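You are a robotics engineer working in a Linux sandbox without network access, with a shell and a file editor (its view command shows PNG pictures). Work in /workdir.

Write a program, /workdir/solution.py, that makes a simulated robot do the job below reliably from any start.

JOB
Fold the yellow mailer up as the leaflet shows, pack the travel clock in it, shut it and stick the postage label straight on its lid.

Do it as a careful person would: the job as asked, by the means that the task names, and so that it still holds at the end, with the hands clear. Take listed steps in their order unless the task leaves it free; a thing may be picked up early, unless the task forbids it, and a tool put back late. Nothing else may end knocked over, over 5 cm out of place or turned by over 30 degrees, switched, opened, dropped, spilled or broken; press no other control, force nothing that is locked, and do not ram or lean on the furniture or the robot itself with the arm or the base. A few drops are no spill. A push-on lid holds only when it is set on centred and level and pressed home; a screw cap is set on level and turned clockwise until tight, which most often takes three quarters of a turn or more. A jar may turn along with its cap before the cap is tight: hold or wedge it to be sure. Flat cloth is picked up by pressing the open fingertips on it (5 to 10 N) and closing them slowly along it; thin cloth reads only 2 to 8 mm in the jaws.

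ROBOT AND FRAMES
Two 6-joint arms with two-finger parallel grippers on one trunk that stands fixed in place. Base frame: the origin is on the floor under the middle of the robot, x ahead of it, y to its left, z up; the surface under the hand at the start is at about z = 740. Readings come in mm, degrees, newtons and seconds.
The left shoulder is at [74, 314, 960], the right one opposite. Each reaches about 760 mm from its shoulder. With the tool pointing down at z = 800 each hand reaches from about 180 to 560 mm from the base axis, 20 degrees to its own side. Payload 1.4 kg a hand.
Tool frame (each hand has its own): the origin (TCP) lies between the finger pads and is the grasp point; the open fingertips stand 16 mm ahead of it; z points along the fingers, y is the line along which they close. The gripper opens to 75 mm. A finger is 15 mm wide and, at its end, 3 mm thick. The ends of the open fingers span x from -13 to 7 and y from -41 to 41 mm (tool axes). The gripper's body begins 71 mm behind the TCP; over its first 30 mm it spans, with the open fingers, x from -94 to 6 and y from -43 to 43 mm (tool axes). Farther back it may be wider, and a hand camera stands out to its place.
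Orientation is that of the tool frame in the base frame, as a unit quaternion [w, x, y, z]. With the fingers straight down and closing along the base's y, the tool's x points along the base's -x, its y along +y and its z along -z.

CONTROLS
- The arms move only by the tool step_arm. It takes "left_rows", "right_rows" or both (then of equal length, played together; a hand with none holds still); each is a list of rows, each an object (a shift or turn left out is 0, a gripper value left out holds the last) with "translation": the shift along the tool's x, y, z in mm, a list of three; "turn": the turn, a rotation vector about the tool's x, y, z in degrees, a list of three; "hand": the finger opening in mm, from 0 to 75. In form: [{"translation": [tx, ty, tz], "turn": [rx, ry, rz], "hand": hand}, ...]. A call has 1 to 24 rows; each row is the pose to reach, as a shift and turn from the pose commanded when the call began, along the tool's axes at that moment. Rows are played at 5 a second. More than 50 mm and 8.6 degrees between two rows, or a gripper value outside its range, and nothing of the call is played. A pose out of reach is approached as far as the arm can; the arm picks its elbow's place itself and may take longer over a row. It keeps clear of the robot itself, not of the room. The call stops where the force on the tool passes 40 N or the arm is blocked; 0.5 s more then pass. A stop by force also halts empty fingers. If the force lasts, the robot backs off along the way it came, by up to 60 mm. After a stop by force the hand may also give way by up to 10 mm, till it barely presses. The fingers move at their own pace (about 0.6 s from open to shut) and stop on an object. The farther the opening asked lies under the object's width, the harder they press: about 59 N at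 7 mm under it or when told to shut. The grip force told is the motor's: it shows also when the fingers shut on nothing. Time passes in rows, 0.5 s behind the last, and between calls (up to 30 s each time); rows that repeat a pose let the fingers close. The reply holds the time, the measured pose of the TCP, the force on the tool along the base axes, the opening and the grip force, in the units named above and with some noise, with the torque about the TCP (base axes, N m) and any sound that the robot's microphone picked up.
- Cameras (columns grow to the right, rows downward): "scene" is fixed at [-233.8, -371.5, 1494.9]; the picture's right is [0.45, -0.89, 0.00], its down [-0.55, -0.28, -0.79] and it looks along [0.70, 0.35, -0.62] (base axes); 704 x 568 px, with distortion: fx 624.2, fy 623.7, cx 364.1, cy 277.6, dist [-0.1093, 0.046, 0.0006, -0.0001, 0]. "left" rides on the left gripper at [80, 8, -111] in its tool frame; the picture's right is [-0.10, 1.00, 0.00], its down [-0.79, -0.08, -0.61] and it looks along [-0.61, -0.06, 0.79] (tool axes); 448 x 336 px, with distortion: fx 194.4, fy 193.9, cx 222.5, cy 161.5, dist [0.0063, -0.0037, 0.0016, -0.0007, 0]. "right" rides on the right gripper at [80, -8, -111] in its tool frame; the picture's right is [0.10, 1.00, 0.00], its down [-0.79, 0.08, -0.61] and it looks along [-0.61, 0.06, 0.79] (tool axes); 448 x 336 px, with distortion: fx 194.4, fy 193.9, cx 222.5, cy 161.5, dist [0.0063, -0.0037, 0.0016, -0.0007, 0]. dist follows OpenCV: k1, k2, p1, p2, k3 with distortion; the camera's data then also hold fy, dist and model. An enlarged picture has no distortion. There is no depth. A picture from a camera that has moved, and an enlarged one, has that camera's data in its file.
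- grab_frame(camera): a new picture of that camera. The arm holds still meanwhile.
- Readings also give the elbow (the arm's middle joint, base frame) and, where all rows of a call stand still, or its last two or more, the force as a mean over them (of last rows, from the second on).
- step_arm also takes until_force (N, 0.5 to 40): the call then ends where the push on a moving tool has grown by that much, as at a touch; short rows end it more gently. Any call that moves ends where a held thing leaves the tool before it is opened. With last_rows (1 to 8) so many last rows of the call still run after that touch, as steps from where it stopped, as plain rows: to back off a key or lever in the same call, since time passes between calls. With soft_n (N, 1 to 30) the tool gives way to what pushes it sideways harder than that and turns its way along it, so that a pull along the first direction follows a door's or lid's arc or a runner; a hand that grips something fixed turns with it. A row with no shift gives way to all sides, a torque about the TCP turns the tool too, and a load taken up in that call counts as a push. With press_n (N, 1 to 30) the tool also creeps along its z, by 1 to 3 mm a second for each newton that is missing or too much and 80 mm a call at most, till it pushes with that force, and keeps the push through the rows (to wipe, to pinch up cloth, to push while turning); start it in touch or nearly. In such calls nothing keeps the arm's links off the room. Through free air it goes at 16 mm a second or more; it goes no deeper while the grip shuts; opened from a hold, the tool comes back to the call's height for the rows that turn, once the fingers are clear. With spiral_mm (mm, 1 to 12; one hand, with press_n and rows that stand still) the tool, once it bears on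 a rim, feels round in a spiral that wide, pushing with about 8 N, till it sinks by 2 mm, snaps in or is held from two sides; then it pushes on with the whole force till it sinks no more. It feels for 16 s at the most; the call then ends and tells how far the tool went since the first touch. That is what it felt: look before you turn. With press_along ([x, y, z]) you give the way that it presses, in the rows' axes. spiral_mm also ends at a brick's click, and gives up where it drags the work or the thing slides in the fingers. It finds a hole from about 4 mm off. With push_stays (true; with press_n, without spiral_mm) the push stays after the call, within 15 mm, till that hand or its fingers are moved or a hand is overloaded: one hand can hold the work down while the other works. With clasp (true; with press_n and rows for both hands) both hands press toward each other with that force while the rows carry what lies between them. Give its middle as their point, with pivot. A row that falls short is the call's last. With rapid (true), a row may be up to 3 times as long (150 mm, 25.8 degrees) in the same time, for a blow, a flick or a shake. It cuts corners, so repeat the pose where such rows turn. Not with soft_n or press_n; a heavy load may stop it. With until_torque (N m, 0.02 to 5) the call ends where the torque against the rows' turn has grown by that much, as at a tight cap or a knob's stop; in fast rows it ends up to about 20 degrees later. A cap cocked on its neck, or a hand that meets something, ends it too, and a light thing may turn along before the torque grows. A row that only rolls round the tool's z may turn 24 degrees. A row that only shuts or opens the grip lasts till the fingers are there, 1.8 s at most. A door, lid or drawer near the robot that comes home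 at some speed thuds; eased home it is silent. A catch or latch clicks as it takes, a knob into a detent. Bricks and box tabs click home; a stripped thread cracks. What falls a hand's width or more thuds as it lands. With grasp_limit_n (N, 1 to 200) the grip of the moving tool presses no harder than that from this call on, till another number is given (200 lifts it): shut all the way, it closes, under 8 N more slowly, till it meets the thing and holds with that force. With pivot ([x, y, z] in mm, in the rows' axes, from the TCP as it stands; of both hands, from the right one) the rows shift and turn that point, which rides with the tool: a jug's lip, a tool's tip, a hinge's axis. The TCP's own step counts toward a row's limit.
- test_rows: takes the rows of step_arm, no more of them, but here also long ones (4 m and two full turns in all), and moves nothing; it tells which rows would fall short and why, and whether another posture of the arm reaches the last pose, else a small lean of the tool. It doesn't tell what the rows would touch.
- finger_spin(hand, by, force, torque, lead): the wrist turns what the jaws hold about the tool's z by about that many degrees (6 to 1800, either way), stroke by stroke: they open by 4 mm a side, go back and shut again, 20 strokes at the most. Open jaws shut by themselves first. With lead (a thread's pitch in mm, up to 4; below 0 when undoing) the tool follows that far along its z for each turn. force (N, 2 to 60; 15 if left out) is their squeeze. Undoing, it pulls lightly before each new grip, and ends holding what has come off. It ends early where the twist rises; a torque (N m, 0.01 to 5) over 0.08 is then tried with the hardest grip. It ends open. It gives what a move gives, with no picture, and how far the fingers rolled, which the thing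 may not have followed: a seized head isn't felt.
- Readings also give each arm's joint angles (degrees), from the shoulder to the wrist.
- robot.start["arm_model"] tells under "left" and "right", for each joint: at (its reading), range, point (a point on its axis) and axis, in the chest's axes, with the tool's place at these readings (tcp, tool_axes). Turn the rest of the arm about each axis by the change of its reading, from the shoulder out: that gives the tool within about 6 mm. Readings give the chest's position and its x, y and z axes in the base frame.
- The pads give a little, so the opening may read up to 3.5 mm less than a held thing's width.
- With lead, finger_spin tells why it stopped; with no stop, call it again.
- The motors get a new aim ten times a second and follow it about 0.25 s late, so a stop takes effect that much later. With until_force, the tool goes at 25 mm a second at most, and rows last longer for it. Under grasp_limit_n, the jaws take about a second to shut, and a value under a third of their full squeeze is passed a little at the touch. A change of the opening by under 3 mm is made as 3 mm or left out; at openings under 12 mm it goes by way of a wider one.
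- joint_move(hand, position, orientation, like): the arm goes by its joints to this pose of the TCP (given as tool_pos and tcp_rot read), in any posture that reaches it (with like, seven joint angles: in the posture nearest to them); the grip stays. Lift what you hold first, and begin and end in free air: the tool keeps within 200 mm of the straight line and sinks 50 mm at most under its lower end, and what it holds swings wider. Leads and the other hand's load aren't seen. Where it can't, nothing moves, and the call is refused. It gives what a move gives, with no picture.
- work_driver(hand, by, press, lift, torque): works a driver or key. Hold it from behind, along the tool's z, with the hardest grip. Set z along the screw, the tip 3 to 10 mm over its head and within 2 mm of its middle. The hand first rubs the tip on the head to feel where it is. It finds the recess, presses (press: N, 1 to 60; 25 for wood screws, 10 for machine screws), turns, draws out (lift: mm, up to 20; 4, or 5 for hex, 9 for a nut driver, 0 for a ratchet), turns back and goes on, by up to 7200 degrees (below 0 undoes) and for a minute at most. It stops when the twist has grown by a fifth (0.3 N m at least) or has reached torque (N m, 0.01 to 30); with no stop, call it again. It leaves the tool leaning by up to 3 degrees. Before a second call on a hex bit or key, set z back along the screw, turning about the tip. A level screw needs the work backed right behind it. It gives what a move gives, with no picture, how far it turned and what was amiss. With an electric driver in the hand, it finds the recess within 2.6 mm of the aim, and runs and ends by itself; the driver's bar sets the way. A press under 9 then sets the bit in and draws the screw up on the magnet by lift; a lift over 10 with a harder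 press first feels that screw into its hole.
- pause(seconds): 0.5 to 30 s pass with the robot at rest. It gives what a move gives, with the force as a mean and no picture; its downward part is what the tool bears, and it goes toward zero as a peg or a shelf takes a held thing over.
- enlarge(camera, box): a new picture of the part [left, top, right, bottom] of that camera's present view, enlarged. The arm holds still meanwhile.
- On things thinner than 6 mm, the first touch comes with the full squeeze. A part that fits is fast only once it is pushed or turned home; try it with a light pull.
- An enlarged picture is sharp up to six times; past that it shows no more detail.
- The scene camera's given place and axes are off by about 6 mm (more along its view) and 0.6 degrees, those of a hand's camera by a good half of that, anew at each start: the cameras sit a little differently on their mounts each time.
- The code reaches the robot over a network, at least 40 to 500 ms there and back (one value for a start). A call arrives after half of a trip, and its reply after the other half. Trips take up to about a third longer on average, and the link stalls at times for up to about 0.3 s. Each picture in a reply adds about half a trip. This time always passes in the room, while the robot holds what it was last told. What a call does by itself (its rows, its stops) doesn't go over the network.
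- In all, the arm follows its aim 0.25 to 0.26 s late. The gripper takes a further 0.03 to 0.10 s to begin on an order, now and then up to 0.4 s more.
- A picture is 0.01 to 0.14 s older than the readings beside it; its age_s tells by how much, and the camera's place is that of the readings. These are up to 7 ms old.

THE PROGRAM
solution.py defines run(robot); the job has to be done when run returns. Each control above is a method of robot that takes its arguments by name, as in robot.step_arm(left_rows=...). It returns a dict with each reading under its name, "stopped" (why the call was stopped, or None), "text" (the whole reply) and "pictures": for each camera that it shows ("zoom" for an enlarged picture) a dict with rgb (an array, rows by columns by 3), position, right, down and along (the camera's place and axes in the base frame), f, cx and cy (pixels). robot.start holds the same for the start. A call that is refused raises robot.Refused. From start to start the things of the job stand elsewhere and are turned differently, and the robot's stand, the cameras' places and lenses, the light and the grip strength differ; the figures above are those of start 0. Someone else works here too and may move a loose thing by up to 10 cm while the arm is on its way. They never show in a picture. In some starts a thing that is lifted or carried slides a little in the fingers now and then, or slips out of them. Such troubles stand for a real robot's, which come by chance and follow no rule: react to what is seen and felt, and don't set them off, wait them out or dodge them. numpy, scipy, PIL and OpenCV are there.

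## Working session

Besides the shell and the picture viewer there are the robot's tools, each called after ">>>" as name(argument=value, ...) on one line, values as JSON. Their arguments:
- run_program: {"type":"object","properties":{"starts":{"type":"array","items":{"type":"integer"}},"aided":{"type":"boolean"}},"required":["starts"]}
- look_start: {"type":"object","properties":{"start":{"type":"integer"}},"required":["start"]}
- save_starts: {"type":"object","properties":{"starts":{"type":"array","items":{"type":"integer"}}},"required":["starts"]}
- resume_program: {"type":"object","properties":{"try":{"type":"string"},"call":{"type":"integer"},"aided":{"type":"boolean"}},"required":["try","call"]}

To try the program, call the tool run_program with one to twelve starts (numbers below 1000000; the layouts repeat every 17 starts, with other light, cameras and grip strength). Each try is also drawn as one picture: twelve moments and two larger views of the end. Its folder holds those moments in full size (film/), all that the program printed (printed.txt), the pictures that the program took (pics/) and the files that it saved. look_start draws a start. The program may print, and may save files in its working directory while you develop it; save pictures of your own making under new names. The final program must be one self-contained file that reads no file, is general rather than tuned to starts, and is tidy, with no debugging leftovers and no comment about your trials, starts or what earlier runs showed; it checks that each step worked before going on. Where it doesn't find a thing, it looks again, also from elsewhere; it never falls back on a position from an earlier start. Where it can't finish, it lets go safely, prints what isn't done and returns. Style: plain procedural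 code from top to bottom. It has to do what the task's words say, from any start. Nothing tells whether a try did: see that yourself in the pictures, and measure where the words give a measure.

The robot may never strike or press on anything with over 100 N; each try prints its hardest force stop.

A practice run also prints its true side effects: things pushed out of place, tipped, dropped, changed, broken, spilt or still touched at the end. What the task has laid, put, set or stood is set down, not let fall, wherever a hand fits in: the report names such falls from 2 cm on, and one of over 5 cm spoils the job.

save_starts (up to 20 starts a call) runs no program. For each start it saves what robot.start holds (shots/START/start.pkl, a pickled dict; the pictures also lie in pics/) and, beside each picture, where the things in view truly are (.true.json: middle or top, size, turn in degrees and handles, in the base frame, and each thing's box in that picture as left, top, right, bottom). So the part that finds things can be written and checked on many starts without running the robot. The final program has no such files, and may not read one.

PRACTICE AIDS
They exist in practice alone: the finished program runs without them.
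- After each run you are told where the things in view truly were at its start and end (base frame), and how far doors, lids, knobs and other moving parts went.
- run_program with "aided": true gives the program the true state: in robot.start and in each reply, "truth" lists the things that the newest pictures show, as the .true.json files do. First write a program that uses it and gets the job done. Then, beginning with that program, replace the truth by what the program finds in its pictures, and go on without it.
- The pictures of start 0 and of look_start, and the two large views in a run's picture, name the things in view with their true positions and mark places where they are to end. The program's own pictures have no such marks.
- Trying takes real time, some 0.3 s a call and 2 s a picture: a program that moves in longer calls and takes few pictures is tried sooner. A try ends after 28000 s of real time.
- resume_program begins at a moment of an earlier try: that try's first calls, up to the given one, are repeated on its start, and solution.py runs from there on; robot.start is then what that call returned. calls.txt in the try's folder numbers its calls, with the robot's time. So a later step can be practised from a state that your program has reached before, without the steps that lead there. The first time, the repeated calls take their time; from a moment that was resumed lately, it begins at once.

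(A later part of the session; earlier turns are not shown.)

>>> run_program(starts=[0,1,7,9,10,12], aided=true)

```text
start 0: the program ran to its end; ended at 697 s after 355 calls; force stops 0; side effects: none; picture: runs/072_start0/film.png
truly, at the start (base frame, mm): yellow mailer middle [297.0, 98.0, 741.0], turned -72.0 degrees; travel clock middle [406.0, 403.0, 752.0], turned -163.0 degrees; yellow mailer inside top [300.0, 99.0, 743.0], turned -72.0 degrees; postage label middle [423.0, -301.0, 815.0], turned -68.0 degrees; letter box door of flat 8 middle [242.0, -546.0, 1007.0], turned to 0.0 degrees (shut 0.0, open 88.0); letter flap of flat 8 middle [242.0, -546.0, 1040.0], turned to -0.0 degrees (shut 0.0, open 80.0); letter box door of flat 7 middle [512.0, -546.0, 1007.0], turned to 0.0 degrees (shut 0.0, open 88.0); letter flap of flat 7 middle [512.0, -546.0, 1040.0], turned to -0.0 degrees (shut 0.0, open 80.0); label feeder middle [461.0, -285.0, 777.0], turned -68.0 degrees; yellow mailer left inner wall middle [246.0, 256.0, 741.0], turned to 0.0 degrees (shut 90.0, open 0.0); yellow mailer left wall top middle [254.0, 231.0, 741.0], turned to -0.0 degrees (shut 90.0, open 0.0); yellow mailer left outer wall middle [262.0, 205.0, 741.0], turned to -0.0 degrees (shut 90.0, open 0.0); yellow mailer left back ear middle [335.0, 222.0, 741.0], turned to 0.0 degrees (shut 90.0, open 0.0); yellow mailer left front ear middle [193.0, 177.0, 741.0], turned to -0.0 degrees (shut 90.0, open 0.0); yellow mailer left lid wing middle [412.0, 233.0, 741.0], turned to 0.0 degrees (shut 90.0, open 0.0); yellow mailer right inner wall middle [347.0, -61.0, 741.0], turned to 0.0 degrees (shut 90.0, open 0.0)
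truly, at the end (base frame, mm): yellow mailer middle [373.0, 65.0, 742.0], turned -93.0 degrees; travel clock middle [406.0, 403.0, 752.0], turned -163.0 degrees; yellow mailer inside top [377.0, 65.0, 743.0], turned -93.0 degrees; postage label middle [423.0, -301.0, 815.0], turned -68.0 degrees; yellow mailer left front ear middle [326.0, 173.0, 766.0], turned to 25.4 degrees (shut 90.0, open 0.0); yellow mailer left lid wing middle [448.0, 155.0, 839.0], turned to -2.8 degrees (shut 90.0, open 0.0); yellow mailer left inner wall middle [382.0, 231.0, 742.0], turned to 0.1 degrees (shut 90.0, open 0.0); yellow mailer right inner wall middle [366.0, -71.0, 768.0], turned to 80.1 degrees (shut 90.0, open 0.0); label feeder middle [461.0, -285.0, 777.0], turned -68.0 degrees; yellow mailer right lid wing middle [438.0, -33.0, 839.0], turned to -1.4 degrees (shut 90.0, open 0.0); yellow mailer left wall top middle [380.0, 205.0, 742.0], turned to 0.2 degrees (shut 90.0, open 0.0); yellow mailer right wall top middle [365.0, -74.0, 744.0], turned to 23.6 degrees (shut 90.0, open 0.0); yellow mailer left outer wall middle [379.0, 178.0, 742.0], turned to -0.0 degrees (shut 90.0, open 0.0); yellow mailer right front ear middle [326.0, -24.0, 771.0], turned to 73.2 degrees (shut 90.0, open 0.0); yellow mailer left back ear middle [412.0, 151.0, 768.0], turned to 81.3 degrees (shut 90.0, open 0.0); yellow mailer right outer wall middle [367.0, -47.0, 742.0], turned to 1.5 degrees (shut 90.0, open 0.0)
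truly, parts that move: letter box door of flat 8 turns from 0 (shut) to 88 (open) degrees: 0 at the start, 0 to 0 on the way, 0 at the end; letter flap of flat 8 turns from 0 (shut) to 80 (open) degrees: -0 at the start, -0 to -0 on the way, -0 at the end; letter box door of flat 7 turns from 0 (shut) to 88 (open) degrees: 0 at the start, 0 to 0 on the way, 0 at the end; letter flap of flat 7 turns from 0 (shut) to 80 (open) degrees: -0 at the start, -0 to -0 on the way, -0 at the end; yellow mailer left inner wall turns from 90 (shut) to 0 (open) degrees: 0 at the start, 0 to 0.2 on the way, 0.1 at the end; yellow mailer left wall top turns from 90 (shut) to 0 (open) degrees: -0 at the start, -0.1 to 0.3 on the way, 0.2 at the end; yellow mailer left outer wall turns from 90 (shut) to 0 (open) degrees: -0 at the start, -0.9 to 1.1 on the way, -0 at the end; yellow mailer left back ear turns from 90 (shut) to 0 (open) degrees: 0 at the start, -7.3 to 136.8 on the way, 81.3 at the end
Stopped: row 1 steps farther than a row can; nothing moved. Not done: closing the side walls, packing the clock, shutting the lid, sticking on the label.

start 1: the program ran to its end; ended at 503 s after 242 calls; force stops 1, the hardest at 40 N; side effects: none; picture: runs/072_start1/film.png
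truly, at the start (base frame, mm): yellow mailer middle [463.0, -58.0, 741.0], turned -99.0 degrees; travel clock middle [441.0, 301.0, 752.0], turned 20.0 degrees; yellow mailer inside top [467.0, -59.0, 743.0], turned -99.0 degrees; postage label middle [548.0, -281.0, 815.0], turned -116.0 degrees; letter box door of flat 8 middle [342.0, -596.0, 1007.0], turned to 0.0 degrees (shut 0.0, open 88.0); letter flap of flat 8 middle [342.0, -596.0, 1040.0], turned to -0.0 degrees (shut 0.0, open 80.0); letter box door of flat 6 middle [342.0, -596.0, 1132.0], turned to 0.0 degrees (shut 0.0, open 88.0); letter flap of flat 6 middle [342.0, -596.0, 1165.0], turned to -0.0 degrees (shut 0.0, open 80.0); yellow mailer left front ear middle [407.0, 60.0, 741.0], turned to -0.0 degrees (shut 90.0, open 0.0); letter box lock of flat 7 middle [512.0, -610.0, 990.0], turned to 0.0 degrees (shut 0.0, open 90.0); yellow mailer front wall middle [388.0, -46.0, 741.0], turned to 0.0 degrees (shut 90.0, open 0.0); yellow mailer left outer wall middle [481.0, 53.0, 741.0], turned to -0.0 degrees (shut 90.0, open 0.0); yellow mailer left wall top middle [485.0, 80.0, 741.0], turned to -0.0 degrees (shut 90.0, open 0.0); letter box lock of flat 5 middle [512.0, -610.0, 1115.0], turned to 0.0 degrees (shut 0.0, open 90.0); yellow mailer left inner wall middle [490.0, 106.0, 741.0], turned to 0.0 degrees (shut 90.0, open 0.0); yellow mailer right front ear middle [372.0, -152.0, 741.0], turned to -0.0 degrees (shut 90.0, open 0.0)
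truly, at the end (base frame, mm): yellow mailer middle [461.0, 73.0, 741.0], turned -40.0 degrees; travel clock middle [441.0, 301.0, 752.0], turned 20.0 degrees; yellow mailer inside top [464.0, 76.0, 743.0], turned -40.0 degrees; postage label middle [548.0, -281.0, 815.0], turned -116.0 degrees; yellow mailer left lid wing middle [432.0, 176.0, 841.0], turned to 45.7 degrees (shut 90.0, open 0.0); yellow mailer left inner wall middle [333.0, 179.0, 742.0], turned to 0.1 degrees (shut 90.0, open 0.0); yellow mailer left back ear middle [415.0, 185.0, 763.0], turned to -1.0 degrees (shut 90.0, open 0.0); yellow mailer tuck flap middle [517.0, 140.0, 906.0], turned to 0.2 degrees (shut 90.0, open 0.0); yellow mailer left wall top middle [353.0, 162.0, 742.0], turned to -0.1 degrees (shut 90.0, open 0.0); yellow mailer left outer wall middle [375.0, 144.0, 742.0], turned to 0.4 degrees (shut 90.0, open 0.0); yellow mailer lid middle [508.0, 129.0, 837.0], turned to 0.7 degrees (shut 90.0, open 0.0); yellow mailer left front ear middle [332.0, 85.0, 748.0], turned to 0.0 degrees (shut 90.0, open 0.0); yellow mailer right front ear middle [497.0, -52.0, 749.0], turned to 0.4 degrees (shut 90.0, open 0.0); yellow mailer front wall middle [414.0, 16.0, 749.0], turned to 17.9 degrees (shut 90.0, open 0.0); yellow mailer back wall middle [497.0, 116.0, 765.0], turned to 77.2 degrees (shut 90.0, open 0.0); label feeder middle [585.0, -299.0, 777.0], turned -116.0 degrees
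truly, parts that move: letter box door of flat 8 turns from 0 (shut) to 88 (open) degrees: 0 at the start, 0 to 0 on the way, 0 at the end; letter flap of flat 8 turns from 0 (shut) to 80 (open) degrees: -0 at the start, -0 to -0 on the way, -0 at the end; letter box door of flat 6 turns from 0 (shut) to 88 (open) degrees: 0 at the start, 0 to 0 on the way, 0 at the end; letter flap of flat 6 turns from 0 (shut) to 80 (open) degrees: -0 at the start, -0 to -0 on the way, -0 at the end; yellow mailer left front ear turns from 90 (shut) to 0 (open) degrees: -0 at the start, -0 to -0 on the way, 0 at the end; letter box lock of flat 7 turns from 0 (shut) to 90 (open) degrees: 0 at the start, 0 to 0 on the way, 0 at the end; yellow mailer front wall turns from 90 (shut) to 0 (open) degrees: 0 at the start, 0 to 29.5 on the way, 17.9 at the end; yellow mailer left outer wall turns from 90 (shut) to 0 (open) degrees: -0 at the start, -0 to 1.7 on the way, 0.4 at the end
Stopped: these parts would not stay folded: front. Not done: raising the front and back walls, closing the side walls, packing the clock, shutting the lid, sticking on the label.

start 7: the program ran to its end; ended at 1305 s after 586 calls; force stops 2, the hardest at 46 N; side effects: none; picture: runs/072_start7/film.png
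truly, at the start (base frame, mm): yellow mailer middle [334.0, 7.0, 741.0], turned 6.0 degrees; travel clock middle [397.0, 360.0, 752.0], turned 127.0 degrees; yellow mailer inside top [334.0, 11.0, 743.0], turned 6.0 degrees; postage label middle [414.0, -267.0, 815.0], turned -68.0 degrees; yellow mailer front wall middle [342.0, -68.0, 741.0], turned to 0.0 degrees (shut 90.0, open 0.0); yellow mailer left front ear middle [235.0, -78.0, 741.0], turned to -0.0 degrees (shut 90.0, open 0.0); yellow mailer left outer wall middle [222.0, -4.0, 741.0], turned to -0.0 degrees (shut 90.0, open 0.0); yellow mailer right front ear middle [448.0, -56.0, 741.0], turned to -0.0 degrees (shut 90.0, open 0.0); yellow mailer lid middle [319.0, 156.0, 741.0], turned to -0.0 degrees (shut 90.0, open 0.0); yellow mailer left wall top middle [195.0, -7.0, 741.0], turned to -0.0 degrees (shut 90.0, open 0.0); label feeder middle [452.0, -252.0, 777.0], turned -68.0 degrees; yellow mailer back wall middle [327.0, 82.0, 741.0], turned to -0.0 degrees (shut 90.0, open 0.0); yellow mailer left lid wing middle [225.0, 147.0, 741.0], turned to 0.0 degrees (shut 90.0, open 0.0); yellow mailer tuck flap middle [312.0, 226.0, 741.0], turned to 0.0 degrees (shut 90.0, open 0.0); yellow mailer left inner wall middle [169.0, -10.0, 741.0], turned to -0.0 degrees (shut 90.0, open 0.0); yellow mailer right outer wall middle [446.0, 18.0, 741.0], turned to -0.0 degrees (shut 90.0, open 0.0)
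truly, at the end (base frame, mm): yellow mailer middle [579.0, 157.0, 741.0], turned -27.0 degrees; travel clock middle [566.0, 147.0, 755.0], turned 157.0 degrees; postage label middle [414.0, -267.0, 815.0], turned -68.0 degrees; label feeder middle [452.0, -252.0, 777.0], turned -68.0 degrees; yellow mailer left lid wing middle [510.0, 192.0, 808.0], turned to 87.1 degrees (shut 90.0, open 0.0); yellow mailer left wall top middle [503.0, 195.0, 790.0], turned to 90.4 degrees (shut 90.0, open 0.0); yellow mailer left outer wall middle [500.0, 197.0, 766.0], turned to 89.4 degrees (shut 90.0, open 0.0); letter box door of flat 8 middle [242.0, -546.0, 1007.0], turned to 0.0 degrees (shut 0.0, open 88.0); letter flap of flat 8 middle [242.0, -546.0, 1040.0], turned to -0.0 degrees (shut 0.0, open 80.0); yellow mailer tuck flap middle [559.0, 117.0, 841.0], turned to 67.6 degrees (shut 90.0, open 0.0); yellow mailer lid middle [585.0, 168.0, 820.0], turned to 51.5 degrees (shut 90.0, open 0.0); letter box door of flat 6 middle [242.0, -546.0, 1132.0], turned to 0.0 degrees (shut 0.0, open 88.0); letter box lock of flat 8 middle [142.0, -560.0, 990.0], turned to 0.0 degrees (shut 0.0, open 90.0); letter flap of flat 6 middle [242.0, -546.0, 1165.0], turned to -0.0 degrees (shut 0.0, open 80.0); yellow mailer back wall middle [602.0, 203.0, 766.0], turned to 90.3 degrees (shut 90.0, open 0.0); letter box door of flat 7 middle [512.0, -546.0, 1007.0], turned to 0.0 degrees (shut 0.0, open 88.0)
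truly, parts that move: yellow mailer front wall turns from 90 (shut) to 0 (open) degrees: 0 at the start, 0 to 136.2 on the way, 90.6 at the end; yellow mailer left front ear turns from 90 (shut) to 0 (open) degrees: -0 at the start, -3.6 to 141.1 on the way, 89.4 at the end; yellow mailer left outer wall turns from 90 (shut) to 0 (open) degrees: -0 at the start, -0 to 90.5 on the way, 89.4 at the end; yellow mailer right front ear turns from 90 (shut) to 0 (open) degrees: -0 at the start, -3.6 to 140.1 on the way, 89.4 at the end; yellow mailer lid turns from 90 (shut) to 0 (open) degrees: -0 at the start, -6.3 to 85.7 on the way, 51.5 at the end; yellow mailer left wall top turns from 90 (shut) to 0 (open) degrees: -0 at the start, -0.1 to 99 on the way, 90.4 at the end; yellow mailer back wall turns from 90 (shut) to 0 (open) degrees: -0 at the start, -0 to 91.6 on the way, 90.3 at the end; yellow mailer left lid wing turns from 90 (shut) to 0 (open) degrees: 0 at the start, -23.2 to 145.7 on the way, 87.1 at the end
Stopped: the mailer is not in the shape expected. Not done: shutting the lid, sticking on the label.

start 9: the program ran to its end; ended at 708 s after 269 calls; force stops 0; side effects: none; picture: runs/072_start9/film.png
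truly, at the start (base frame, mm): yellow mailer middle [428.0, -49.0, 741.0], turned -89.0 degrees; travel clock middle [496.0, 345.0, 752.0], turned 95.0 degrees; yellow mailer inside top [432.0, -49.0, 743.0], turned -89.0 degrees; postage label middle [583.0, -326.0, 815.0], turned -109.0 degrees; letter box lock of flat 8 middle [292.0, -610.0, 990.0], turned to 0.0 degrees (shut 0.0, open 90.0); letter box door of flat 8 middle [392.0, -596.0, 1007.0], turned to 0.0 degrees (shut 0.0, open 88.0); letter flap of flat 8 middle [392.0, -596.0, 1040.0], turned to -0.0 degrees (shut 0.0, open 80.0); yellow mailer left front ear middle [351.0, 56.0, 741.0], turned to -0.0 degrees (shut 90.0, open 0.0); yellow mailer left inner wall middle [424.0, 117.0, 741.0], turned to 0.0 degrees (shut 90.0, open 0.0); yellow mailer left wall top middle [425.0, 91.0, 741.0], turned to -0.0 degrees (shut 90.0, open 0.0); yellow mailer left outer wall middle [425.0, 64.0, 741.0], turned to -0.0 degrees (shut 90.0, open 0.0); yellow mailer front wall middle [353.0, -51.0, 741.0], turned to 0.0 degrees (shut 90.0, open 0.0); yellow mailer left back ear middle [499.0, 60.0, 741.0], turned to 0.0 degrees (shut 90.0, open 0.0); yellow mailer back wall middle [503.0, -47.0, 741.0], turned to -0.0 degrees (shut 90.0, open 0.0); yellow mailer left lid wing middle [576.0, 49.0, 741.0], turned to 0.0 degrees (shut 90.0, open 0.0); yellow mailer right front ear middle [356.0, -158.0, 741.0], turned to -0.0 degrees (shut 90.0, open 0.0)
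truly, at the end (base frame, mm): yellow mailer middle [378.0, 46.0, 741.0], turned -91.0 degrees; travel clock middle [496.0, 345.0, 752.0], turned 95.0 degrees; yellow mailer inside top [382.0, 46.0, 743.0], turned -91.0 degrees; postage label middle [583.0, -326.0, 815.0], turned -109.0 degrees; yellow mailer left inner wall middle [381.0, 213.0, 742.0], turned to 0.1 degrees (shut 90.0, open 0.0); yellow mailer left lid wing middle [463.0, 139.0, 835.0], turned to 4.9 degrees (shut 90.0, open 0.0); yellow mailer left front ear middle [316.0, 154.0, 761.0], turned to -6.9 degrees (shut 90.0, open 0.0); yellow mailer right inner wall middle [375.0, -120.0, 742.0], turned to 0.0 degrees (shut 90.0, open 0.0); yellow mailer right front ear middle [315.0, -60.0, 762.0], turned to -1.2 degrees (shut 90.0, open 0.0); yellow mailer left wall top middle [380.0, 186.0, 742.0], turned to -0.1 degrees (shut 90.0, open 0.0); yellow mailer right lid wing middle [461.0, -49.0, 835.0], turned to 1.4 degrees (shut 90.0, open 0.0); yellow mailer right wall top middle [376.0, -94.0, 742.0], turned to 0.2 degrees (shut 90.0, open 0.0); yellow mailer left outer wall middle [380.0, 159.0, 742.0], turned to 0.0 degrees (shut 90.0, open 0.0); yellow mailer left back ear middle [418.0, 132.0, 770.0], turned to 85.0 degrees (shut 90.0, open 0.0); yellow mailer right outer wall middle [376.0, -66.0, 742.0], turned to 0.5 degrees (shut 90.0, open 0.0); yellow mailer right back ear middle [436.0, -62.0, 763.0], turned to -0.8 degrees (shut 90.0, open 0.0)
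truly, parts that move: letter box lock of flat 8 turns from 0 (shut) to 90 (open) degrees: 0 at the start, 0 to 0 on the way, 0 at the end; letter box door of flat 8 turns from 0 (shut) to 88 (open) degrees: 0 at the start, 0 to 0 on the way, 0 at the end; letter flap of flat 8 turns from 0 (shut) to 80 (open) degrees: -0 at the start, -0 to -0 on the way, -0 at the end; yellow mailer left front ear turns from 90 (shut) to 0 (open) degrees: -0 at the start, -20.8 to -0 on the way, -6.9 at the end; yellow mailer left inner wall turns from 90 (shut) to 0 (open) degrees: 0 at the start, 0 to 0.1 on the way, 0.1 at the end; yellow mailer left wall top turns from 90 (shut) to 0 (open) degrees: -0 at the start, -0.1 to -0 on the way, -0.1 at the end; yellow mailer left outer wall turns from 90 (shut) to 0 (open) degrees: -0 at the start, -0 to 1.1 on the way, 0 at the end; yellow mailer front wall turns from 90 (shut) to 0 (open) degrees: 0 at the start, 0 to 135.9 on the way, 65 at the end
Stopped: these parts would not stay folded: left front ear, left back ear. Not done: closing the side walls, packing the clock, shutting the lid, sticking on the label.

start 10: the program ran to its end; ended at 1504 s after 609 calls; force stops 1, the hardest at 44 N; side effects: none; picture: runs/072_start10/film.png
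truly, at the start (base frame, mm): yellow mailer middle [270.0, 215.0, 741.0], turned -96.0 degrees; travel clock middle [319.0, 456.0, 752.0], turned 26.0 degrees; yellow mailer inside top [274.0, 215.0, 743.0], turned -96.0 degrees; postage label middle [411.0, -120.0, 815.0], turned -87.0 degrees; yellow mailer right inner wall middle [252.0, 50.0, 741.0], turned to 0.0 degrees (shut 90.0, open 0.0); yellow mailer left wall top middle [285.0, 354.0, 741.0], turned to -0.0 degrees (shut 90.0, open 0.0); yellow mailer left outer wall middle [282.0, 327.0, 741.0], turned to -0.0 degrees (shut 90.0, open 0.0); yellow mailer left front ear middle [208.0, 329.0, 741.0], turned to -0.0 degrees (shut 90.0, open 0.0); yellow mailer left inner wall middle [288.0, 381.0, 741.0], turned to 0.0 degrees (shut 90.0, open 0.0); yellow mailer right wall top middle [255.0, 76.0, 741.0], turned to 0.0 degrees (shut 90.0, open 0.0); yellow mailer right outer wall middle [258.0, 103.0, 741.0], turned to -0.0 degrees (shut 90.0, open 0.0); yellow mailer right back ear middle [332.0, 101.0, 741.0], turned to 0.0 degrees (shut 90.0, open 0.0); yellow mailer left back ear middle [355.0, 314.0, 741.0], turned to 0.0 degrees (shut 90.0, open 0.0); yellow mailer front wall middle [195.0, 223.0, 741.0], turned to 0.0 degrees (shut 90.0, open 0.0); yellow mailer right front ear middle [185.0, 117.0, 741.0], turned to -0.0 degrees (shut 90.0, open 0.0); yellow mailer right lid wing middle [410.0, 106.0, 741.0], turned to 0.0 degrees (shut 90.0, open 0.0)
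truly, at the end (base frame, mm): yellow mailer middle [455.0, 105.0, 741.0], turned -78.0 degrees; travel clock middle [435.0, 89.0, 755.0], turned -78.0 degrees; yellow mailer inside top [459.0, 105.0, 743.0], turned -78.0 degrees; postage label middle [411.0, -121.0, 815.0], turned -87.0 degrees; letter box lock of flat 7 middle [362.0, -460.0, 990.0], turned to 0.0 degrees (shut 0.0, open 90.0); letter box door of flat 8 middle [192.0, -446.0, 1007.0], turned to 0.0 degrees (shut 0.0, open 88.0); yellow mailer left lid wing middle [438.0, 181.0, 806.0], turned to 87.2 degrees (shut 90.0, open 0.0); yellow mailer left wall top middle [438.0, 188.0, 790.0], turned to 88.9 degrees (shut 90.0, open 0.0); label feeder middle [452.0, -119.0, 777.0], turned -87.0 degrees; letter box door of flat 7 middle [462.0, -446.0, 1007.0], turned to 0.0 degrees (shut 0.0, open 88.0); letter box lock of flat 5 middle [362.0, -460.0, 1115.0], turned to 0.0 degrees (shut 0.0, open 90.0); yellow mailer tuck flap middle [406.0, 94.0, 843.0], turned to 48.9 degrees (shut 90.0, open 0.0); yellow mailer left outer wall middle [437.0, 191.0, 766.0], turned to 89.4 degrees (shut 90.0, open 0.0); letter flap of flat 7 middle [462.0, -446.0, 1040.0], turned to -0.0 degrees (shut 0.0, open 80.0); yellow mailer left inner wall middle [438.0, 184.0, 766.0], turned to 90.2 degrees (shut 90.0, open 0.0); letter box door of flat 6 middle [192.0, -446.0, 1132.0], turned to 0.0 degrees (shut 0.0, open 88.0)
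truly, parts that move: yellow mailer right inner wall turns from 90 (shut) to 0 (open) degrees: 0 at the start, 0 to 121.6 on the way, 102.1 at the end; yellow mailer left wall top turns from 90 (shut) to 0 (open) degrees: -0 at the start, -0.1 to 98.5 on the way, 88.9 at the end; yellow mailer left outer wall turns from 90 (shut) to 0 (open) degrees: -0 at the start, -0 to 90.5 on the way, 89.4 at the end; yellow mailer left front ear turns from 90 (shut) to 0 (open) degrees: -0 at the start, -2 to 145.8 on the way, 89.4 at the end; yellow mailer left inner wall turns from 90 (shut) to 0 (open) degrees: 0 at the start, 0 to 111.2 on the way, 90.2 at the end; yellow mailer right wall top turns from 90 (shut) to 0 (open) degrees: 0 at the start, 0 to 79.1 on the way, 76.8 at the end; yellow mailer right outer wall turns from 90 (shut) to 0 (open) degrees: -0 at the start, -0 to 92.9 on the way, 89.6 at the end; yellow mailer right back ear turns from 90 (shut) to 0 (open) degrees: 0 at the start, -7.1 to 134.3 on the way, 89.5 at the end
Stopped: these parts would not stay folded: lid. Not done: shutting the lid, sticking on the label.

start 12: the program ran to its end; ended at 1212 s after 625 calls; force stops 2, the hardest at 83 N; side effects: none; picture: runs/072_start12/film.png
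truly, at the start (base frame, mm): yellow mailer middle [368.0, -20.0, 741.0], turned -113.0 degrees; travel clock middle [423.0, 353.0, 752.0], turned 50.0 degrees; yellow mailer inside top [371.0, -22.0, 743.0], turned -113.0 degrees; postage label middle [492.0, -296.0, 815.0], turned -70.0 degrees; yellow mailer right outer wall middle [324.0, -124.0, 741.0], turned to -0.0 degrees (shut 90.0, open 0.0); yellow mailer right wall top middle [313.0, -149.0, 741.0], turned to 0.0 degrees (shut 90.0, open 0.0); yellow mailer right front ear middle [258.0, -90.0, 741.0], turned to -0.0 degrees (shut 90.0, open 0.0); yellow mailer right inner wall middle [303.0, -173.0, 741.0], turned to 0.0 degrees (shut 90.0, open 0.0); yellow mailer right back ear middle [394.0, -148.0, 741.0], turned to 0.0 degrees (shut 90.0, open 0.0); yellow mailer left front ear middle [341.0, 107.0, 741.0], turned to -0.0 degrees (shut 90.0, open 0.0); yellow mailer front wall middle [299.0, 9.0, 741.0], turned to 0.0 degrees (shut 90.0, open 0.0); yellow mailer back wall middle [438.0, -50.0, 741.0], turned to -0.0 degrees (shut 90.0, open 0.0); yellow mailer right lid wing middle [470.0, -165.0, 741.0], turned to 0.0 degrees (shut 90.0, open 0.0); yellow mailer left outer wall middle [412.0, 84.0, 741.0], turned to -0.0 degrees (shut 90.0, open 0.0); yellow mailer left wall top middle [422.0, 109.0, 741.0], turned to -0.0 degrees (shut 90.0, open 0.0); yellow mailer left inner wall middle [433.0, 133.0, 741.0], turned to 0.0 degrees (shut 90.0, open 0.0)
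truly, at the end (base frame, mm): yellow mailer middle [371.0, 33.0, 741.0], turned -92.0 degrees; travel clock middle [423.0, 353.0, 752.0], turned 50.0 degrees; yellow mailer inside top [375.0, 33.0, 743.0], turned -92.0 degrees; postage label middle [492.0, -296.0, 815.0], turned -70.0 degrees; yellow mailer right inner wall middle [366.0, -105.0, 781.0], turned to 46.4 degrees (shut 90.0, open 0.0); yellow mailer right lid wing middle [437.0, -64.0, 839.0], turned to -0.3 degrees (shut 90.0, open 0.0); yellow mailer right wall top middle [366.0, -105.0, 755.0], turned to 34.9 degrees (shut 90.0, open 0.0); yellow mailer right front ear middle [330.0, -53.0, 770.0], turned to 83.6 degrees (shut 90.0, open 0.0); yellow mailer left inner wall middle [377.0, 199.0, 742.0], turned to 0.2 degrees (shut 90.0, open 0.0); yellow mailer left lid wing middle [446.0, 124.0, 839.0], turned to -5.5 degrees (shut 90.0, open 0.0); yellow mailer left front ear middle [330.0, 136.0, 767.0], turned to 39.8 degrees (shut 90.0, open 0.0); yellow mailer right outer wall middle [367.0, -79.0, 747.0], turned to 13.2 degrees (shut 90.0, open 0.0); yellow mailer left wall top middle [376.0, 173.0, 742.0], turned to 0.1 degrees (shut 90.0, open 0.0); yellow mailer right back ear middle [402.0, -60.0, 768.0], turned to 71.9 degrees (shut 90.0, open 0.0); yellow mailer left outer wall middle [375.0, 145.0, 742.0], turned to 0.0 degrees (shut 90.0, open 0.0); yellow mailer tuck flap middle [453.0, 29.0, 907.0], turned to 0.1 degrees (shut 90.0, open 0.0)
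truly, parts that move: yellow mailer right outer wall turns from 90 (shut) to 0 (open) degrees: -0 at the start, -0.1 to 92.1 on the way, 13.2 at the end; yellow mailer right wall top turns from 90 (shut) to 0 (open) degrees: 0 at the start, 0 to 77.4 on the way, 34.9 at the end; yellow mailer right front ear turns from 90 (shut) to 0 (open) degrees: -0 at the start, -3.8 to 140.1 on the way, 83.6 at the end; yellow mailer right inner wall turns from 90 (shut) to 0 (open) degrees: 0 at the start, 0 to 119.3 on the way, 46.4 at the end; yellow mailer right back ear turns from 90 (shut) to 0 (open) degrees: 0 at the start, -6.8 to 136.7 on the way, 71.9 at the end; yellow mailer left front ear turns from 90 (shut) to 0 (open) degrees: -0 at the start, -3.8 to 139.1 on the way, 39.8 at the end; yellow mailer front wall turns from 90 (shut) to 0 (open) degrees: 0 at the start, 0 to 136.3 on the way, 72.8 at the end; yellow mailer back wall turns from 90 (shut) to 0 (open) degrees: -0 at the start, -0 to 90.9 on the way, 79.5 at the end
Stopped: these parts would not stay folded: right outer. Not done: closing the side walls, packing the clock, shutting the lid, sticking on the label.
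```

```bash
cd /workdir && for s in 0 1 9; do echo "--- $s"; grep -E "^==|fit|place|STOP|cal " runs/072_start$s/notes.txt | grep -v "== inspect" | cut -c1-130; done
```

```text
--- 0
cal 70 115 [282.15 101.52 740.  ] -72.25392462800656 [-0.42 -0.83  0.43 -1.97  0.35  1.97] [-0.2  -2.57  1.97 -3.69 -1.57  2.78]
== calibrate 30 
place 0.0 32.46581135954659 148.07376959779413 365.0 50
== slide_blank 47 
cal 124 199 [348.05  52.76 740.  ] -87.40647715411517 [-0.29 -0.55  0.54 -2.17  0.79  1.92] [-0.15 -0.83  0.44 -2.66 -2.26  3.14]
== calibrate 104 
== raise_wing 114 
  fit 0.99 s0.000 d(-0 0 -0.0) lw=48/49
== break_creases 135 
  fit 0.93 s0.002 d(2 -0 0.1) F=17/18 B=32/32
== set_back_wall 147 
  fit 0.98 s0.000 d(0 0 0.1) B=82/83
== set_front_wall 162 
  fit 0.99 s0.000 d(0 3 1.0) F=81/80
== fold_ears left 186 
  fit 1.00 s0.000 d(1 0 -0.3) B=72/71 lfe=80/80 lbe=78/82 lw=1/5
== fold_ears right 204 
  fit 0.95 s0.000 d(-1 -1 -0.1) F=75/66 rfe=66/67 rbe=80/82 rw=-4/1
== raise_side_wall right 218 
  fit 0.92 s0.000 d(-0 -0 0.1) F=69/66 B=68/69 ro=42/43 rfe=66/84
== roll_side_wall right 228 
STOPPED None row 2 (row 2: the arm would meet the robot's body; short by 17.0 mm and 4.0 degrees)
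STOPPED None row 1 (row 1: the arm would meet the robot's body; short by 7.0 mm and 6.0 degrees)
== pinch_side_wall right 242 
== seat_tab right 257 
== seat_tab right 273 
== seat_tab right 289 
== lock_side_wall right 293 
  fit 0.89 s0.001 d(-1 -8 -0.0) F=88/81 B=78/81 lfe=81/26 lw=-3/-3 ro=52/54 rt=90/29 ri=90/73 rfe=90/81 rbe=90/82
== roll_side_wall right 303 
== pinch_side_wall right 317 
== seat_tab right 332 
== seat_tab right 348 
--- 1
cal 46 115 [462.09 -60.46 740.  ] -99.79982654470913 [ 0.64 -0.94  1.06 -1.18  2.23 -1.35] [-0.3   1.15 -1.1   4.13  2.65 -1.89]
== calibrate 31 
place 274.9079506099224 -34.199664698807794 63.96020652141689 365.0 50
== slide_blank 59 
cal 123 199 [323.98  46.56 740.  ] -91.11441525287366 [ 1.21 -1.07  0.86 -0.98  2.2  -1.46] [-0.29 -0.43  0.86  3.14  1.99 -1.47]
== calibrate 116 
== raise_wing 126 
  fit 0.97 s0.000 d(-1 -1 -0.5) lw=47/49
== break_creases 147 
  fit 0.96 s0.000 d(2 -0 0.7) F=17/19 B=32/32
== set_back_wall 159 
  fit 0.97 s0.000 d(-0 1 0.2) B=82/87
STOPPED None row 7 (row 7: the arm would meet the robot's body; short by 8.0 mm and 1.0 degrees)
== set_front_wall 174 
  fit 0.99 s0.000 d(0 8 4.1)
== set_front_wall 189 
  fit 0.99 s0.000 d(-2 9 5.4)
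STOPPED stopped in row 3 (right hand): the force on the tool passed its limit at 40 N (the readings are from after the stop); the 
== set_front_wall 204 
  fit 0.16 s0.075 d(0 2 0.9) F=72/21 B=77/79 lw=42/47
  fit 0.98 s0.002 d(4 16 7.7) F=19/21
== set_front_wall 219 
  fit 0.04 s0.082 d(8 3 6.9) F=84/21
  fit 0.33 s0.006 d(3 23 12.7) F=31/21
  fit 0.11 s0.076 d(6 13 8.2) F=67/21
  fit 0.97 s0.002 d(3 29 15.6) F=18/21
== set_front_wall 234 
  fit -0.03 s0.063 d(-3 1 7.2) F=83/18 B=71/77
  fit 0.98 s0.001 d(4 29 16.3) F=17/18 B=76/77 lw=47/46
--- 9
cal 62 115 [416.62 -58.59 740.  ] -89.03503004747867 [-0.1   1.35 -0.77  6.71  0.27  0.22] [-0.25 -1.49  0.95 -2.23  0.25  2.07]
== calibrate 29 
place 308.3816262483597 -22.843682180411548 138.96688256440598 365.0 50
== slide_blank 50 
cal 113 199 [329.37  63.22 740.  ] -87.6971638165158 [-1.11 -0.79  0.88  6.17  0.31  0.47] [ 1.4  -1.41  0.85 -2.05  0.56  1.84]
== calibrate 107 
== raise_wing 117 
  fit 0.96 s0.000 d(-0 -1 -0.4) lw=45/47
== break_creases 138 
  fit 0.95 s0.000 d(1 -2 0.6) F=18/16 B=29/29
== set_back_wall 150 
  fit 0.90 s0.000 d(0 0 -0.1) B=81/86
== set_front_wall 165 
  fit 0.98 s0.000 d(-2 0 0.3) F=80/81
== fold_ears left 189 
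  fit 0.67 s0.000 d(1 -4 -0.4) F=80/65 B=70/72 lbe=79/82 lw=-1/5
  fit 0.66 s0.000 d(1 -4 -0.3) F=79/65 lw=-4/5
  fit 0.68 s0.000 d(1 -4 -0.4) F=79/65 lw=-2/5
  fit 0.67 s0.000 d(1 -4 -0.4) F=80/65 lw=-1/5
  fit 0.67 s0.000 d(1 -4 -0.2) F=79/65 lw=-5/5
  fit 0.70 s0.000 d(1 -4 -0.2) F=79/65 lw=-4/5
  fit 0.96 s0.000 d(-1 5 0.0) F=79/65 lw=6/5
== fold_ears left 205 
  fit 0.72 s0.000 d(0 -7 -0.1) F=80/65 lbe=65/66 lw=-0/5
  fit 0.73 s0.000 d(0 -7 -0.2) F=79/65
  fit 0.73 s0.000 d(0 -7 -0.1) F=80/65
  fit 0.72 s0.000 d(0 -7 -0.1) F=80/65
  fit 0.73 s0.000 d(0 -7 -0.2) F=79/65
  fit 0.73 s0.000 d(0 -7 -0.1) F=80/65
== slide_box 212 
  fit 0.93 s0.000 d(-2 2 0.4)
== fold_ears left 230 
  fit 0.70 s0.000 d(-0 -8 0.0) F=79/65 L=4/1 lbe=83/85
  fit 0.69 s0.000 d(-0 -8 0.0) F=79/65
  fit 0.69 s0.000 d(-0 -8 -0.0) F=80/65 lfe=5/-1
  fit 0.70 s0.000 d(-0 -8 0.0) F=79/65 lfe=-2/-1
  fit 0.69 s0.000 d(-0 -8 0.0) F=79/65 lfe=4/-1
  fit 0.69 s0.000 d(-0 -8 -0.0) F=80/65 lfe=5/-1
== fold_ears left 243 
  fit 0.77 s0.000 d(-2 4 -0.4) F=79/65 lfe=-8/-6 lbe=72/71 lw=6/5
  fit 0.77 s0.001 d(-2 4 -0.4) F=79/65 lfe=3/-6
  fit 0.77 s0.000 d(-2 4 -0.4) F=79/65 lfe=-8/-6
  fit 0.77 s0.000 d(-2 4 -0.4) F=79/65
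  fit 0.77 s0.001 d(-2 4 -0.4) F=79/65 lfe=3/-6
  fit 0.77 s0.000 d(-2 4 -0.4) F=79/65 lfe=-8/-6
== fold_ears left 261 
  fit 0.76 s0.002 d(1 -2 -0.5) F=79/65 B=65/70 L=7/1 lbe=85/85
  fit 0.76 s0.002 d(1 -2 -0.4) F=78/65
  fit 0.75 s0.001 d(1 -2 -0.5) F=79/65 L=7/1
  fit 0.76 s0.002 d(1 -2 -0.5) F=79/65 L=7/1
  fit 0.77 s0.002 d(1 -2 -0.4) F=78/65 L=7/1
  fit 0.75 s0.001 d(1 -2 -0.5) F=79/65 L=7/1
```

```bash
cd /workdir && awk '/== set_front_wall 162/,/== lock_side_wall right 293/' runs/072_start0/notes.txt | cut -c1-150 | head -120
```

```text
== set_front_wall 162 
#163 t268 L(-113 -43 128) e(1 0 1) f(0 0 0) o75.0 R(114 -42 127) e(1 1 0) f(0 0 0) o75.0  |  
  fit 0.99 s0.000 d(0 3 1.0) F=81/80
== inspect 165 
#166 t270 L(-160 -24 109) e(0 1 -1) f(0 0 0) o75.0 R(113 -47 127) e(1 1 0) f(0 0 0) o75.0  |  
#167 t273 R(42 -13 12) e(-3 -1 1) f(0 0 0) o24.1  |  
#168 t275 R(49 -15 1) e(4 -3 -2) f(-1 0 -20) o24.1  |  
#169 t276 L(-91 56 96) e(-1 1 -1) f(0 0 1) o36.1  |  
#170 t278 L(-89 56 97) e(1 2 0) f(-1 0 1) o2.2  | B=79 lw=46 
#171 t284 L(-91 72 94) e(3 -4 1) f(-1 1 0) o2.0  M 359 42 741 y-89 t0 | lw=-22 !lshort=-2
#172 t286 L(-92 67 95) e(4 0 0) f(-1 0 0) o2.0  | lw=5 
#173 t287 L(-94 65 94) e(2 -2 0) f(-1 0 0) o30.0  |  
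#174 t288 L(-144 64 111) e(0 1 0) f(0 0 -1) o30.0  |  
#175 t290 L(-149 -23 105) e(1 2 0) f(0 0 1) o30.0  |  
#176 t293 L(-128 -49 14) e(-1 0 -4) f(-1 -5 9) o33.0  |  
#177 t297 L(-63 -11 24) e(2 -4 -2) f(0 -1 2) o33.0  | F=77 lfe=141 
#178 t312  |  
#179 t314 L(-117 -11 87) e(1 3 1) f(-1 -2 2) o33.0  | lfe=80 
#180 t317 L(-149 -25 105) e(1 0 0) f(0 0 0) o33.0  |  
#181 t320 L(-123 61 12) e(0 0 2) f(0 0 -1) o0.0  |  
#182 t324 L(-58 25 27) e(4 4 3) f(0 -1 2) o0.0  | B=71 lbe=137 
#183 t339  |  
#184 t341 L(-114 31 83) e(0 4 3) f(1 1 -2) o0.0  | lbe=82 
#185 t344 L(-148 -28 127) e(0 2 1) f(0 0 0) o0.0  |  
#186 t346 R(44 -11 76) e(-1 1 3) f(0 0 -1) o24.1  |  
== fold_ears left 186 
#187 t348 L(-114 -43 128) e(0 0 1) f(0 0 -1) o75.0 R(113 -43 128) e(0 1 1) f(0 0 0) o74.8  |  
  fit 1.00 s0.000 d(1 0 -0.3) B=72/71 lfe=80/80 lbe=78/82 lw=1/5
== inspect 189 
#190 t351 R(160 -25 111) e(0 0 1) f(0 0 0) o74.8  |  
#191 t353 L(-45 -14 10) e(0 -2 -1) f(0 0 1) o24.1  |  
#192 t355 L(-49 -14 2) e(-4 -2 -1) f(1 0 -21) o24.1  |  
#193 t356 R(150 -25 106) e(0 0 1) f(0 0 0) o74.8  |  
#194 t359 R(125 -49 17) e(-2 0 1) f(0 1 -1) o32.5  |  
#195 t363 R(64 -13 28) e(-2 -5 0) f(-1 0 -1) o32.5  | rfe=140 
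#196 t378  |  
#197 t380 R(121 -11 92) e(2 5 4) f(-1 1 -2) o32.5  | F=66 rfe=67 
#198 t382 R(149 -25 106) e(-1 0 1) f(0 0 -1) o32.5  |  
#199 t386 R(123 62 10) e(1 1 0) f(0 0 0) o0.0  |  
#200 t390 R(58 29 33) e(-3 5 6) f(-1 1 -1) o0.0  | B=69 rbe=137 
#201 t405  |  
#202 t407 R(114 32 85) e(0 2 2) f(0 0 -1) o0.0  | rbe=82 
#203 t410 R(147 -29 129) e(-1 1 2) f(0 0 -1) o0.0  |  
#204 t412 L(-42 -8 75) e(3 4 2) f(0 0 0) o24.1  |  
== fold_ears right 204 
#205 t414 L(-112 -42 127) e(2 1 1) f(0 0 0) o75.0 R(114 -43 127) e(1 0 1) f(0 0 -1) o75.0  |  
  fit 0.95 s0.000 d(-1 -1 -0.1) F=75/66 rfe=66/67 rbe=80/82 rw=-4/1
== inspect 207 
#208 t417 R(161 -25 111) e(1 0 1) f(0 0 -1) o75.0  |  
#209 t419 L(-45 -10 10) e(0 2 -1) f(0 0 1) o24.4  |  
#210 t421 L(-48 -14 1) e(-3 -2 -2) f(0 0 -20) o24.4  |  
#211 t423 R(183 -4 13) e(0 -1 1) f(0 0 0) o40.0  |  
#212 t426 R(173 -5 4) e(-2 -2 0) f(-4 0 -3) o40.3  |  
#213 t429 R(170 0 13) e(-4 0 4) f(-6 3 -4) o40.3  | ro=4 
#214 t433 R(122 -2 91) e(60 -2 -5) f(-1 1 -1) o40.0  | ro=50 rt=10 ri=9 
#215 t436 R(59 -1 97) e(-4 -1 2) f(-1 0 -1) o40.0  | ro=90 rfe=90 rbe=90 
#216 t439 R(177 0 63) e(0 0 0) f(1 -1 1) o40.0  | ro=43 rt=1 ri=1 rfe=84 rbe=82 
#217 t440 R(176 4 126) e(0 4 2) f(1 -2 1) o40.0  |  
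#218 t442 L(-43 -9 74) e(2 3 1) f(0 0 0) o24.4  |  
== raise_side_wall right 218 
#219 t445 L(-113 -42 128) e(1 1 1) f(0 0 -1) o75.0 R(114 -42 129) e(1 1 2) f(0 0 -1) o75.0  |  
  fit 0.92 s0.000 d(-0 -0 0.1) F=69/66 B=68/69 ro=42/43 rfe=66/84
== inspect 221 
#222 t447 R(160 -25 111) e(0 0 1) f(0 0 0) o75.0  |  
#223 t449 L(-47 -14 10) e(-2 -2 -1) f(1 0 -1) o24.4  |  
#224 t451 L(-49 -13 2) e(-4 -1 -1) f(1 0 -20) o24.4  M 359 43 741 y-89 t0 |  
#225 t454 R(198 -4 39) e(1 -4 -2) f(0 0 0) o14.0  |  
#226 t457 R(91 1 96) e(-2 1 1) f(-1 -1 0) o14.0  | ro=90 rt=6 ri=6 rfe=90 rbe=90 
#227 t460 R(102 1 93) e(-5 1 4) f(-1 0 -1) o56.3  | ro=93 rt=9 ri=8 rfe=97 rbe=98 
#228 t464 R(69 5 27) e(-4 5 5) f(1 0 -2) o44.5  | rt=47 ri=75 rfe=100 
== roll_side_wall right 228 
#229 t466 L(-45 -9 57) e(0 3 2) f(1 0 -1) o24.4  |  
#230 t470 L(-96 -25 30) e(1 1 0) f(0 0 0) o30.5  |  
#231 t472 L(-96 -26 30) e(1 0 0) f(0 1 0) o2.2  M 360 41 742 y-89 t0 | lfe=71 
#232 t473 L(-96 -27 29) e(-8 -12 10) f(2 -12 -18) o2.2  M 360 41 741 y-88 t0 |  !lslab=152 left hand out of reach, approached as far as the arm can: r
STOPPED None row 2 (row 2: the arm would meet the robot's body; short by 17.0 mm and 4.0 degrees)
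#233 t474 L(-102 -36 21) e(-7 -8 -8) f(0 -1 5) o22.1  | rfe=98 
#234 t475 L(-102 -36 21) e(-10 -2 -45) f(-2 -44 44) o22.1  |   left hand out of reach, approached as far as the arm can: row 1 (row 1: the arm would m
STOPPED None row 1 (row 1: the arm would meet the robot's body; short by 7.0 mm and 6.0 degrees)
#235 t477 L(-97 20 31) e(2 -1 -2) f(-1 0 1) o30.2 R(71 5 27) e(-2 5 5) f(0 0 -2) o44.5  | lfe=68 lw=2 ro=91 !lslab=153
#236 t479 L(-98 22 30) e(1 1 -2) f(0 0 1) o2.0  M 360 40 742 y-89 t0 | lbe=69 ri=77 
#237 t482 L(-88 8 18) e(0 -2 -1) f(0 0 0) o2.0  M 359 40 741 y-87 t0 | lbe=83 rfe=93 rbe=89 rw=-2 
#238 t483 L(-88 8 17) e(0 -2 -2) f(0 0 1) o22.1  |  
#239 t484 L(-112 -19 54) e(1 0 -2) f(-1 -2 4) o22.1  |  
#240 t486 L(-165 -19 132) e(0 1 -3) f(-1 0 2) o22.1  | B=84 L=-1 
#241 t489 R(74 9 24) e(-10 9 13) f(1 1 -6) o23.0  M 363 49 741 y-87 t0 | rt=35 ri=115 rfe=90 
#242 t490 R(72 11 24) e(-12 11 13) f(1 1 -6) o23.5  M 365 51 741 y-88 t0 |  
== pinch_side_wall right 242 
#243 t494 L(-95 -20 23) e(3 0 0) f(0 1 0) o30.0  | lfe=49 rt=37 
#244 t495 L(-95 -22 21) e(2 -2 -2) f(0 0 1) o0.0  | lfe=68 
#245 t498 L(-88 -19 15) e(-1 -4 -4) f(0 0 3) o0.0  | lfe=54 
#246 t499 L(-88 -20 15) e(-1 -4 -4) f(0 0 2) o22.1  | F=69 
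#247 t500 L(-91 -33 67) e(1 0 0) f(0 0 -1) o22.1  |  
#248 t503 L(-98 15 22) e(1 0 -2) f(-1 -1 3) o30.0  |  
#249 t504 L(-105 16 21) e(-6 1 -3) f(0 -1 2) o2.0 R(75 11 24) e(-9 11 13) f(0 1 -6) o22.7  M 366 48 741 y-88 t0 | lbe=70 
#250 t507 L(-95 11 17) e(-7 1 -2) f(0 -2 3) o2.0  M 365 48 742 y-88 t0 | lbe=86 
#251 t508 L(-89 9 17) e(-1 0 -2) f(0 -2 2) o22.1  M 365 49 741 y-88 t0 | lbe=82 
#252 t510 L(-112 -19 55) e(1 0 0) f(-1 0 1) o22.1  |  
#253 t512 L(-164 -20 133) e(1 0 -2) f(0 0 1) o22.1 R(75 11 24) e(-9 11 13) f(0 1 -6) o21.0  | F=72 
#254 t513 R(75 10 23) e(-9 10 12) f(0 1 -10) o21.0  | rt=40 
#255 t515 R(79 8 22) e(-8 11 11) f(3 0 -12) o20.2  | rt=44 
#256 t516 R(82 8 21) e(-7 11 10) f(3 0 -11) o20.2  | rt=50 ri=119 
#257 t518 R(84 8 21) e(-6 11 9) f(3 0 -11) o19.6  | F=75 rt=52 ri=122 
== seat_tab right 257 
#258 t519 R(80 9 20) e(-5 12 9) f(0 -1 -7) o9.8  M 366 49 742 y-89 t1 |  
#259 t522 L(-94 -20 25) e(3 1 1) f(0 0 -1) o30.0 R(80 7 19) e(-5 10 8) f(0 -1 -7) o9.0  M 366 49 742 y-89 t0 | F=78 lfe=32 rt=55 
#260 t524 L(-95 -23 21) e(2 -2 -2) f(0 0 1) o0.0  M 366 49 743 y-89 t1 | lfe=51 
#261 t527 L(-89 -20 15) e(-1 -5 -4) f(0 0 3) o0.0 R(81 7 19) e(-4 10 8) f(0 -1 -8) o8.4  M 366 48 743 y-89 t1 | lfe=26 rt=58 
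#262 t528 L(-87 -19 15) e(0 -4 -4) f(0 0 3) o22.1  |  
#263 t529 L(-91 -34 65) e(1 -1 -1) f(0 0 1) o22.1  |  
#264 t532 L(-99 14 22) e(0 -1 -2) f(-1 0 2) o30.0  |  
#265 t533 L(-104 15 21) e(-5 1 -3) f(0 -1 3) o2.0  M 366 47 743 y-90 t1 | lbe=71 
#266 t536 L(-93 9 16) e(-5 0 -3) f(0 -2 3) o2.0  M 363 48 742 y-89 t0 | lbe=86 
#267 t537 L(-90 8 16) e(-2 -2 -3) f(0 -1 3) o22.1  | lbe=82 ri=120 
#268 t538 L(-112 -20 54) e(1 -1 -1) f(-1 -1 2) o22.1  |  
#269 t540 L(-164 -21 133) e(1 -1 -2) f(0 0 1) o22.1  | F=80 B=87 
#270 t542  |  
#271 t544 R(84 4 18) e(-3 7 7) f(2 1 -11) o10.4  M 363 48 741 y-89 t0 | rt=62 
#272 t545 R(85 4 18) e(-4 7 6) f(3 0 -10) o14.0  M 364 48 741 y-89 t0 | ri=116 
#273 t546 R(85 4 18) e(-5 7 6) f(3 0 -10) o16.8  M 363 49 741 y-89 t0 | rt=64 
```

```bash
cd /workdir; awk '/== set_back_wall 159/,/== set_front_wall 189/' runs/072_start1/notes.txt | cut -c1-130; echo; awk '/== set_back_wall 147/,/== set_front_wall/' runs/072_start0/notes.txt | cut -c1-130 | sed -n 5,12p; echo; awk '/== set_front_wall 165/,/== fold_ears left 189/' runs/072_start9/notes.txt | cut -c1-130 | sed -n 14,20p
```

```text
== set_back_wall 159 
#160 t267 L(-114 -42 127) e(-1 1 0) f(0 0 0) o74.9 R(112 -41 127) e(-2 2 1) f(0 0 0) o74.5  |  
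  fit 0.97 s0.000 d(-0 1 0.2) B=82/87
== inspect 162 
#163 t271 L(-101 -35 88) e(-1 0 -2) f(-1 0 1) o74.9 R(91 -72 90) e(1 -2 0) f(0 0 0) o74.5  |  
#164 t273 L(-43 12 10) e(-1 1 -1) f(-1 -1 1) o14.3  | B=82 
#165 t275 L(-48 4 -1) e(-6 -7 -4) f(1 0 -25) o14.3  |  
#166 t277 R(43 -83 18) e(-2 2 6) f(-4 3 -5) o39.5  |   right hand out of reach, approached as far as the arm can: row 7 (row 7: th
STOPPED None row 7 (row 7: the arm would meet the robot's body; short by 8.0 mm and 1.0 degrees)
#167 t278 R(43 -67 23) e(-2 9 8) f(-2 4 -1) o39.9  | F=27 
#168 t283 L(-50 7 -1) e(-8 -4 -4) f(1 0 -25) o14.3 R(52 7 30) e(7 9 9) f(0 0 1) o39.5  M 380 53 741 y-84 t0 | F=19 
#169 t285 R(58 10 7) e(13 12 -14) f(1 0 1) o39.5  |  
#170 t300  |  
#171 t304 R(47 -85 41) e(2 -1 -1) f(-1 0 -1) o39.5  |  
#172 t305 R(45 -85 103) e(0 -1 2) f(-2 1 -2) o39.5  |  
#173 t307 R(166 -20 133) e(1 0 -2) f(0 0 1) o39.5  |  
#174 t310 L(-44 -19 71) e(-2 0 -2) f(-1 -1 1) o14.3  |  
== set_front_wall 174 
#175 t311 L(-110 -42 128) e(4 2 1) f(0 0 0) o74.9 R(115 -45 127) e(2 -1 1) f(-1 0 -1) o74.5  |  
  fit 0.99 s0.000 d(0 8 4.1)
== inspect 177 
#178 t315 L(-101 -35 90) e(-1 0 0) f(0 0 0) o74.9 R(90 -72 88) e(0 -2 -2) f(1 0 1) o74.5  |  
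#179 t317 L(-42 11 11) e(0 0 0) f(-1 0 0) o14.0  |  
#180 t319 L(-51 6 -1) e(-9 -5 -4) f(1 0 -26) o14.0  |  
#181 t321 R(46 -91 11) e(1 -5 -1) f(-3 2 -4) o39.5  |  
#182 t322 R(44 -68 25) e(-1 9 11) f(-5 7 -5) o39.9  | F=30 
#183 t327 L(-53 9 -1) e(-11 -2 -4) f(1 0 -26) o14.0 R(52 7 29) e(7 8 8) f(1 0 2) o39.5  M 389 54 741 y-79 t0 | F=20 
#184 t329 R(57 13 8) e(12 14 -13) f(0 0 1) o39.5  |  
#185 t344  M 389 55 741 y-79 t0 |  
#186 t347 R(46 -86 41) e(1 -2 -1) f(-1 1 -2) o39.5  |  
#187 t349 R(45 -85 101) e(0 -2 0) f(-1 0 -1) o39.5  |  
#188 t351 R(165 -22 133) e(0 -2 -2) f(0 0 1) o39.5  |  
#189 t354 L(-41 -19 74) e(1 0 1) f(0 0 0) o14.0  M 389 54 741 y-79 t0 |  
== set_front_wall 189 

#151 t230 L(-101 -37 88) e(-1 -2 -2) f(0 0 1) o75.0 R(91 -71 90) e(1 -1 0) f(-1 0 -1) o75.0  |  
#152 t231 L(-42 13 11) e(0 2 0) f(0 0 0) o13.7  M 356 43 741 y-90 t0 | B=81 
#153 t233 L(-48 7 -1) e(-6 -4 -4) f(1 0 -25) o13.7  |  
#154 t235 R(48 -88 11) e(3 -2 -1) f(-1 1 -3) o40.0  |  
#155 t237 R(42 -70 24) e(-3 7 9) f(-2 6 -3) o40.3  | F=29 
#156 t241 R(46 -18 34) e(1 -16 13) f(0 4 -3) o40.3  M 358 42 741 y-89 t0 | F=107 
#157 t243 R(46 -3 25) e(1 -1 4) f(-1 3 -6) o40.3  | F=135 
#158 t258  |  

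#178 t329 L(-152 -28 107) e(-2 -3 2) f(1 1 -2) o30.2  |  
#179 t332 L(-133 -44 18) e(-6 5 1) f(0 -3 3) o33.0  | F=56 lfe=-12 
#180 t336 L(-62 -12 26) e(4 -5 0) f(0 0 0) o33.0  | F=65 lfe=-1 
#181 t352  |  
#182 t354 L(-119 -17 88) e(-1 -3 1) f(3 5 -6) o33.0  M 376 44 741 y-91 t0 |  
#183 t356 L(-149 -24 105) e(1 1 0) f(0 0 0) o33.0  |  
#184 t359 L(-124 60 14) e(-1 0 3) f(1 0 -1) o0.0  |  
```

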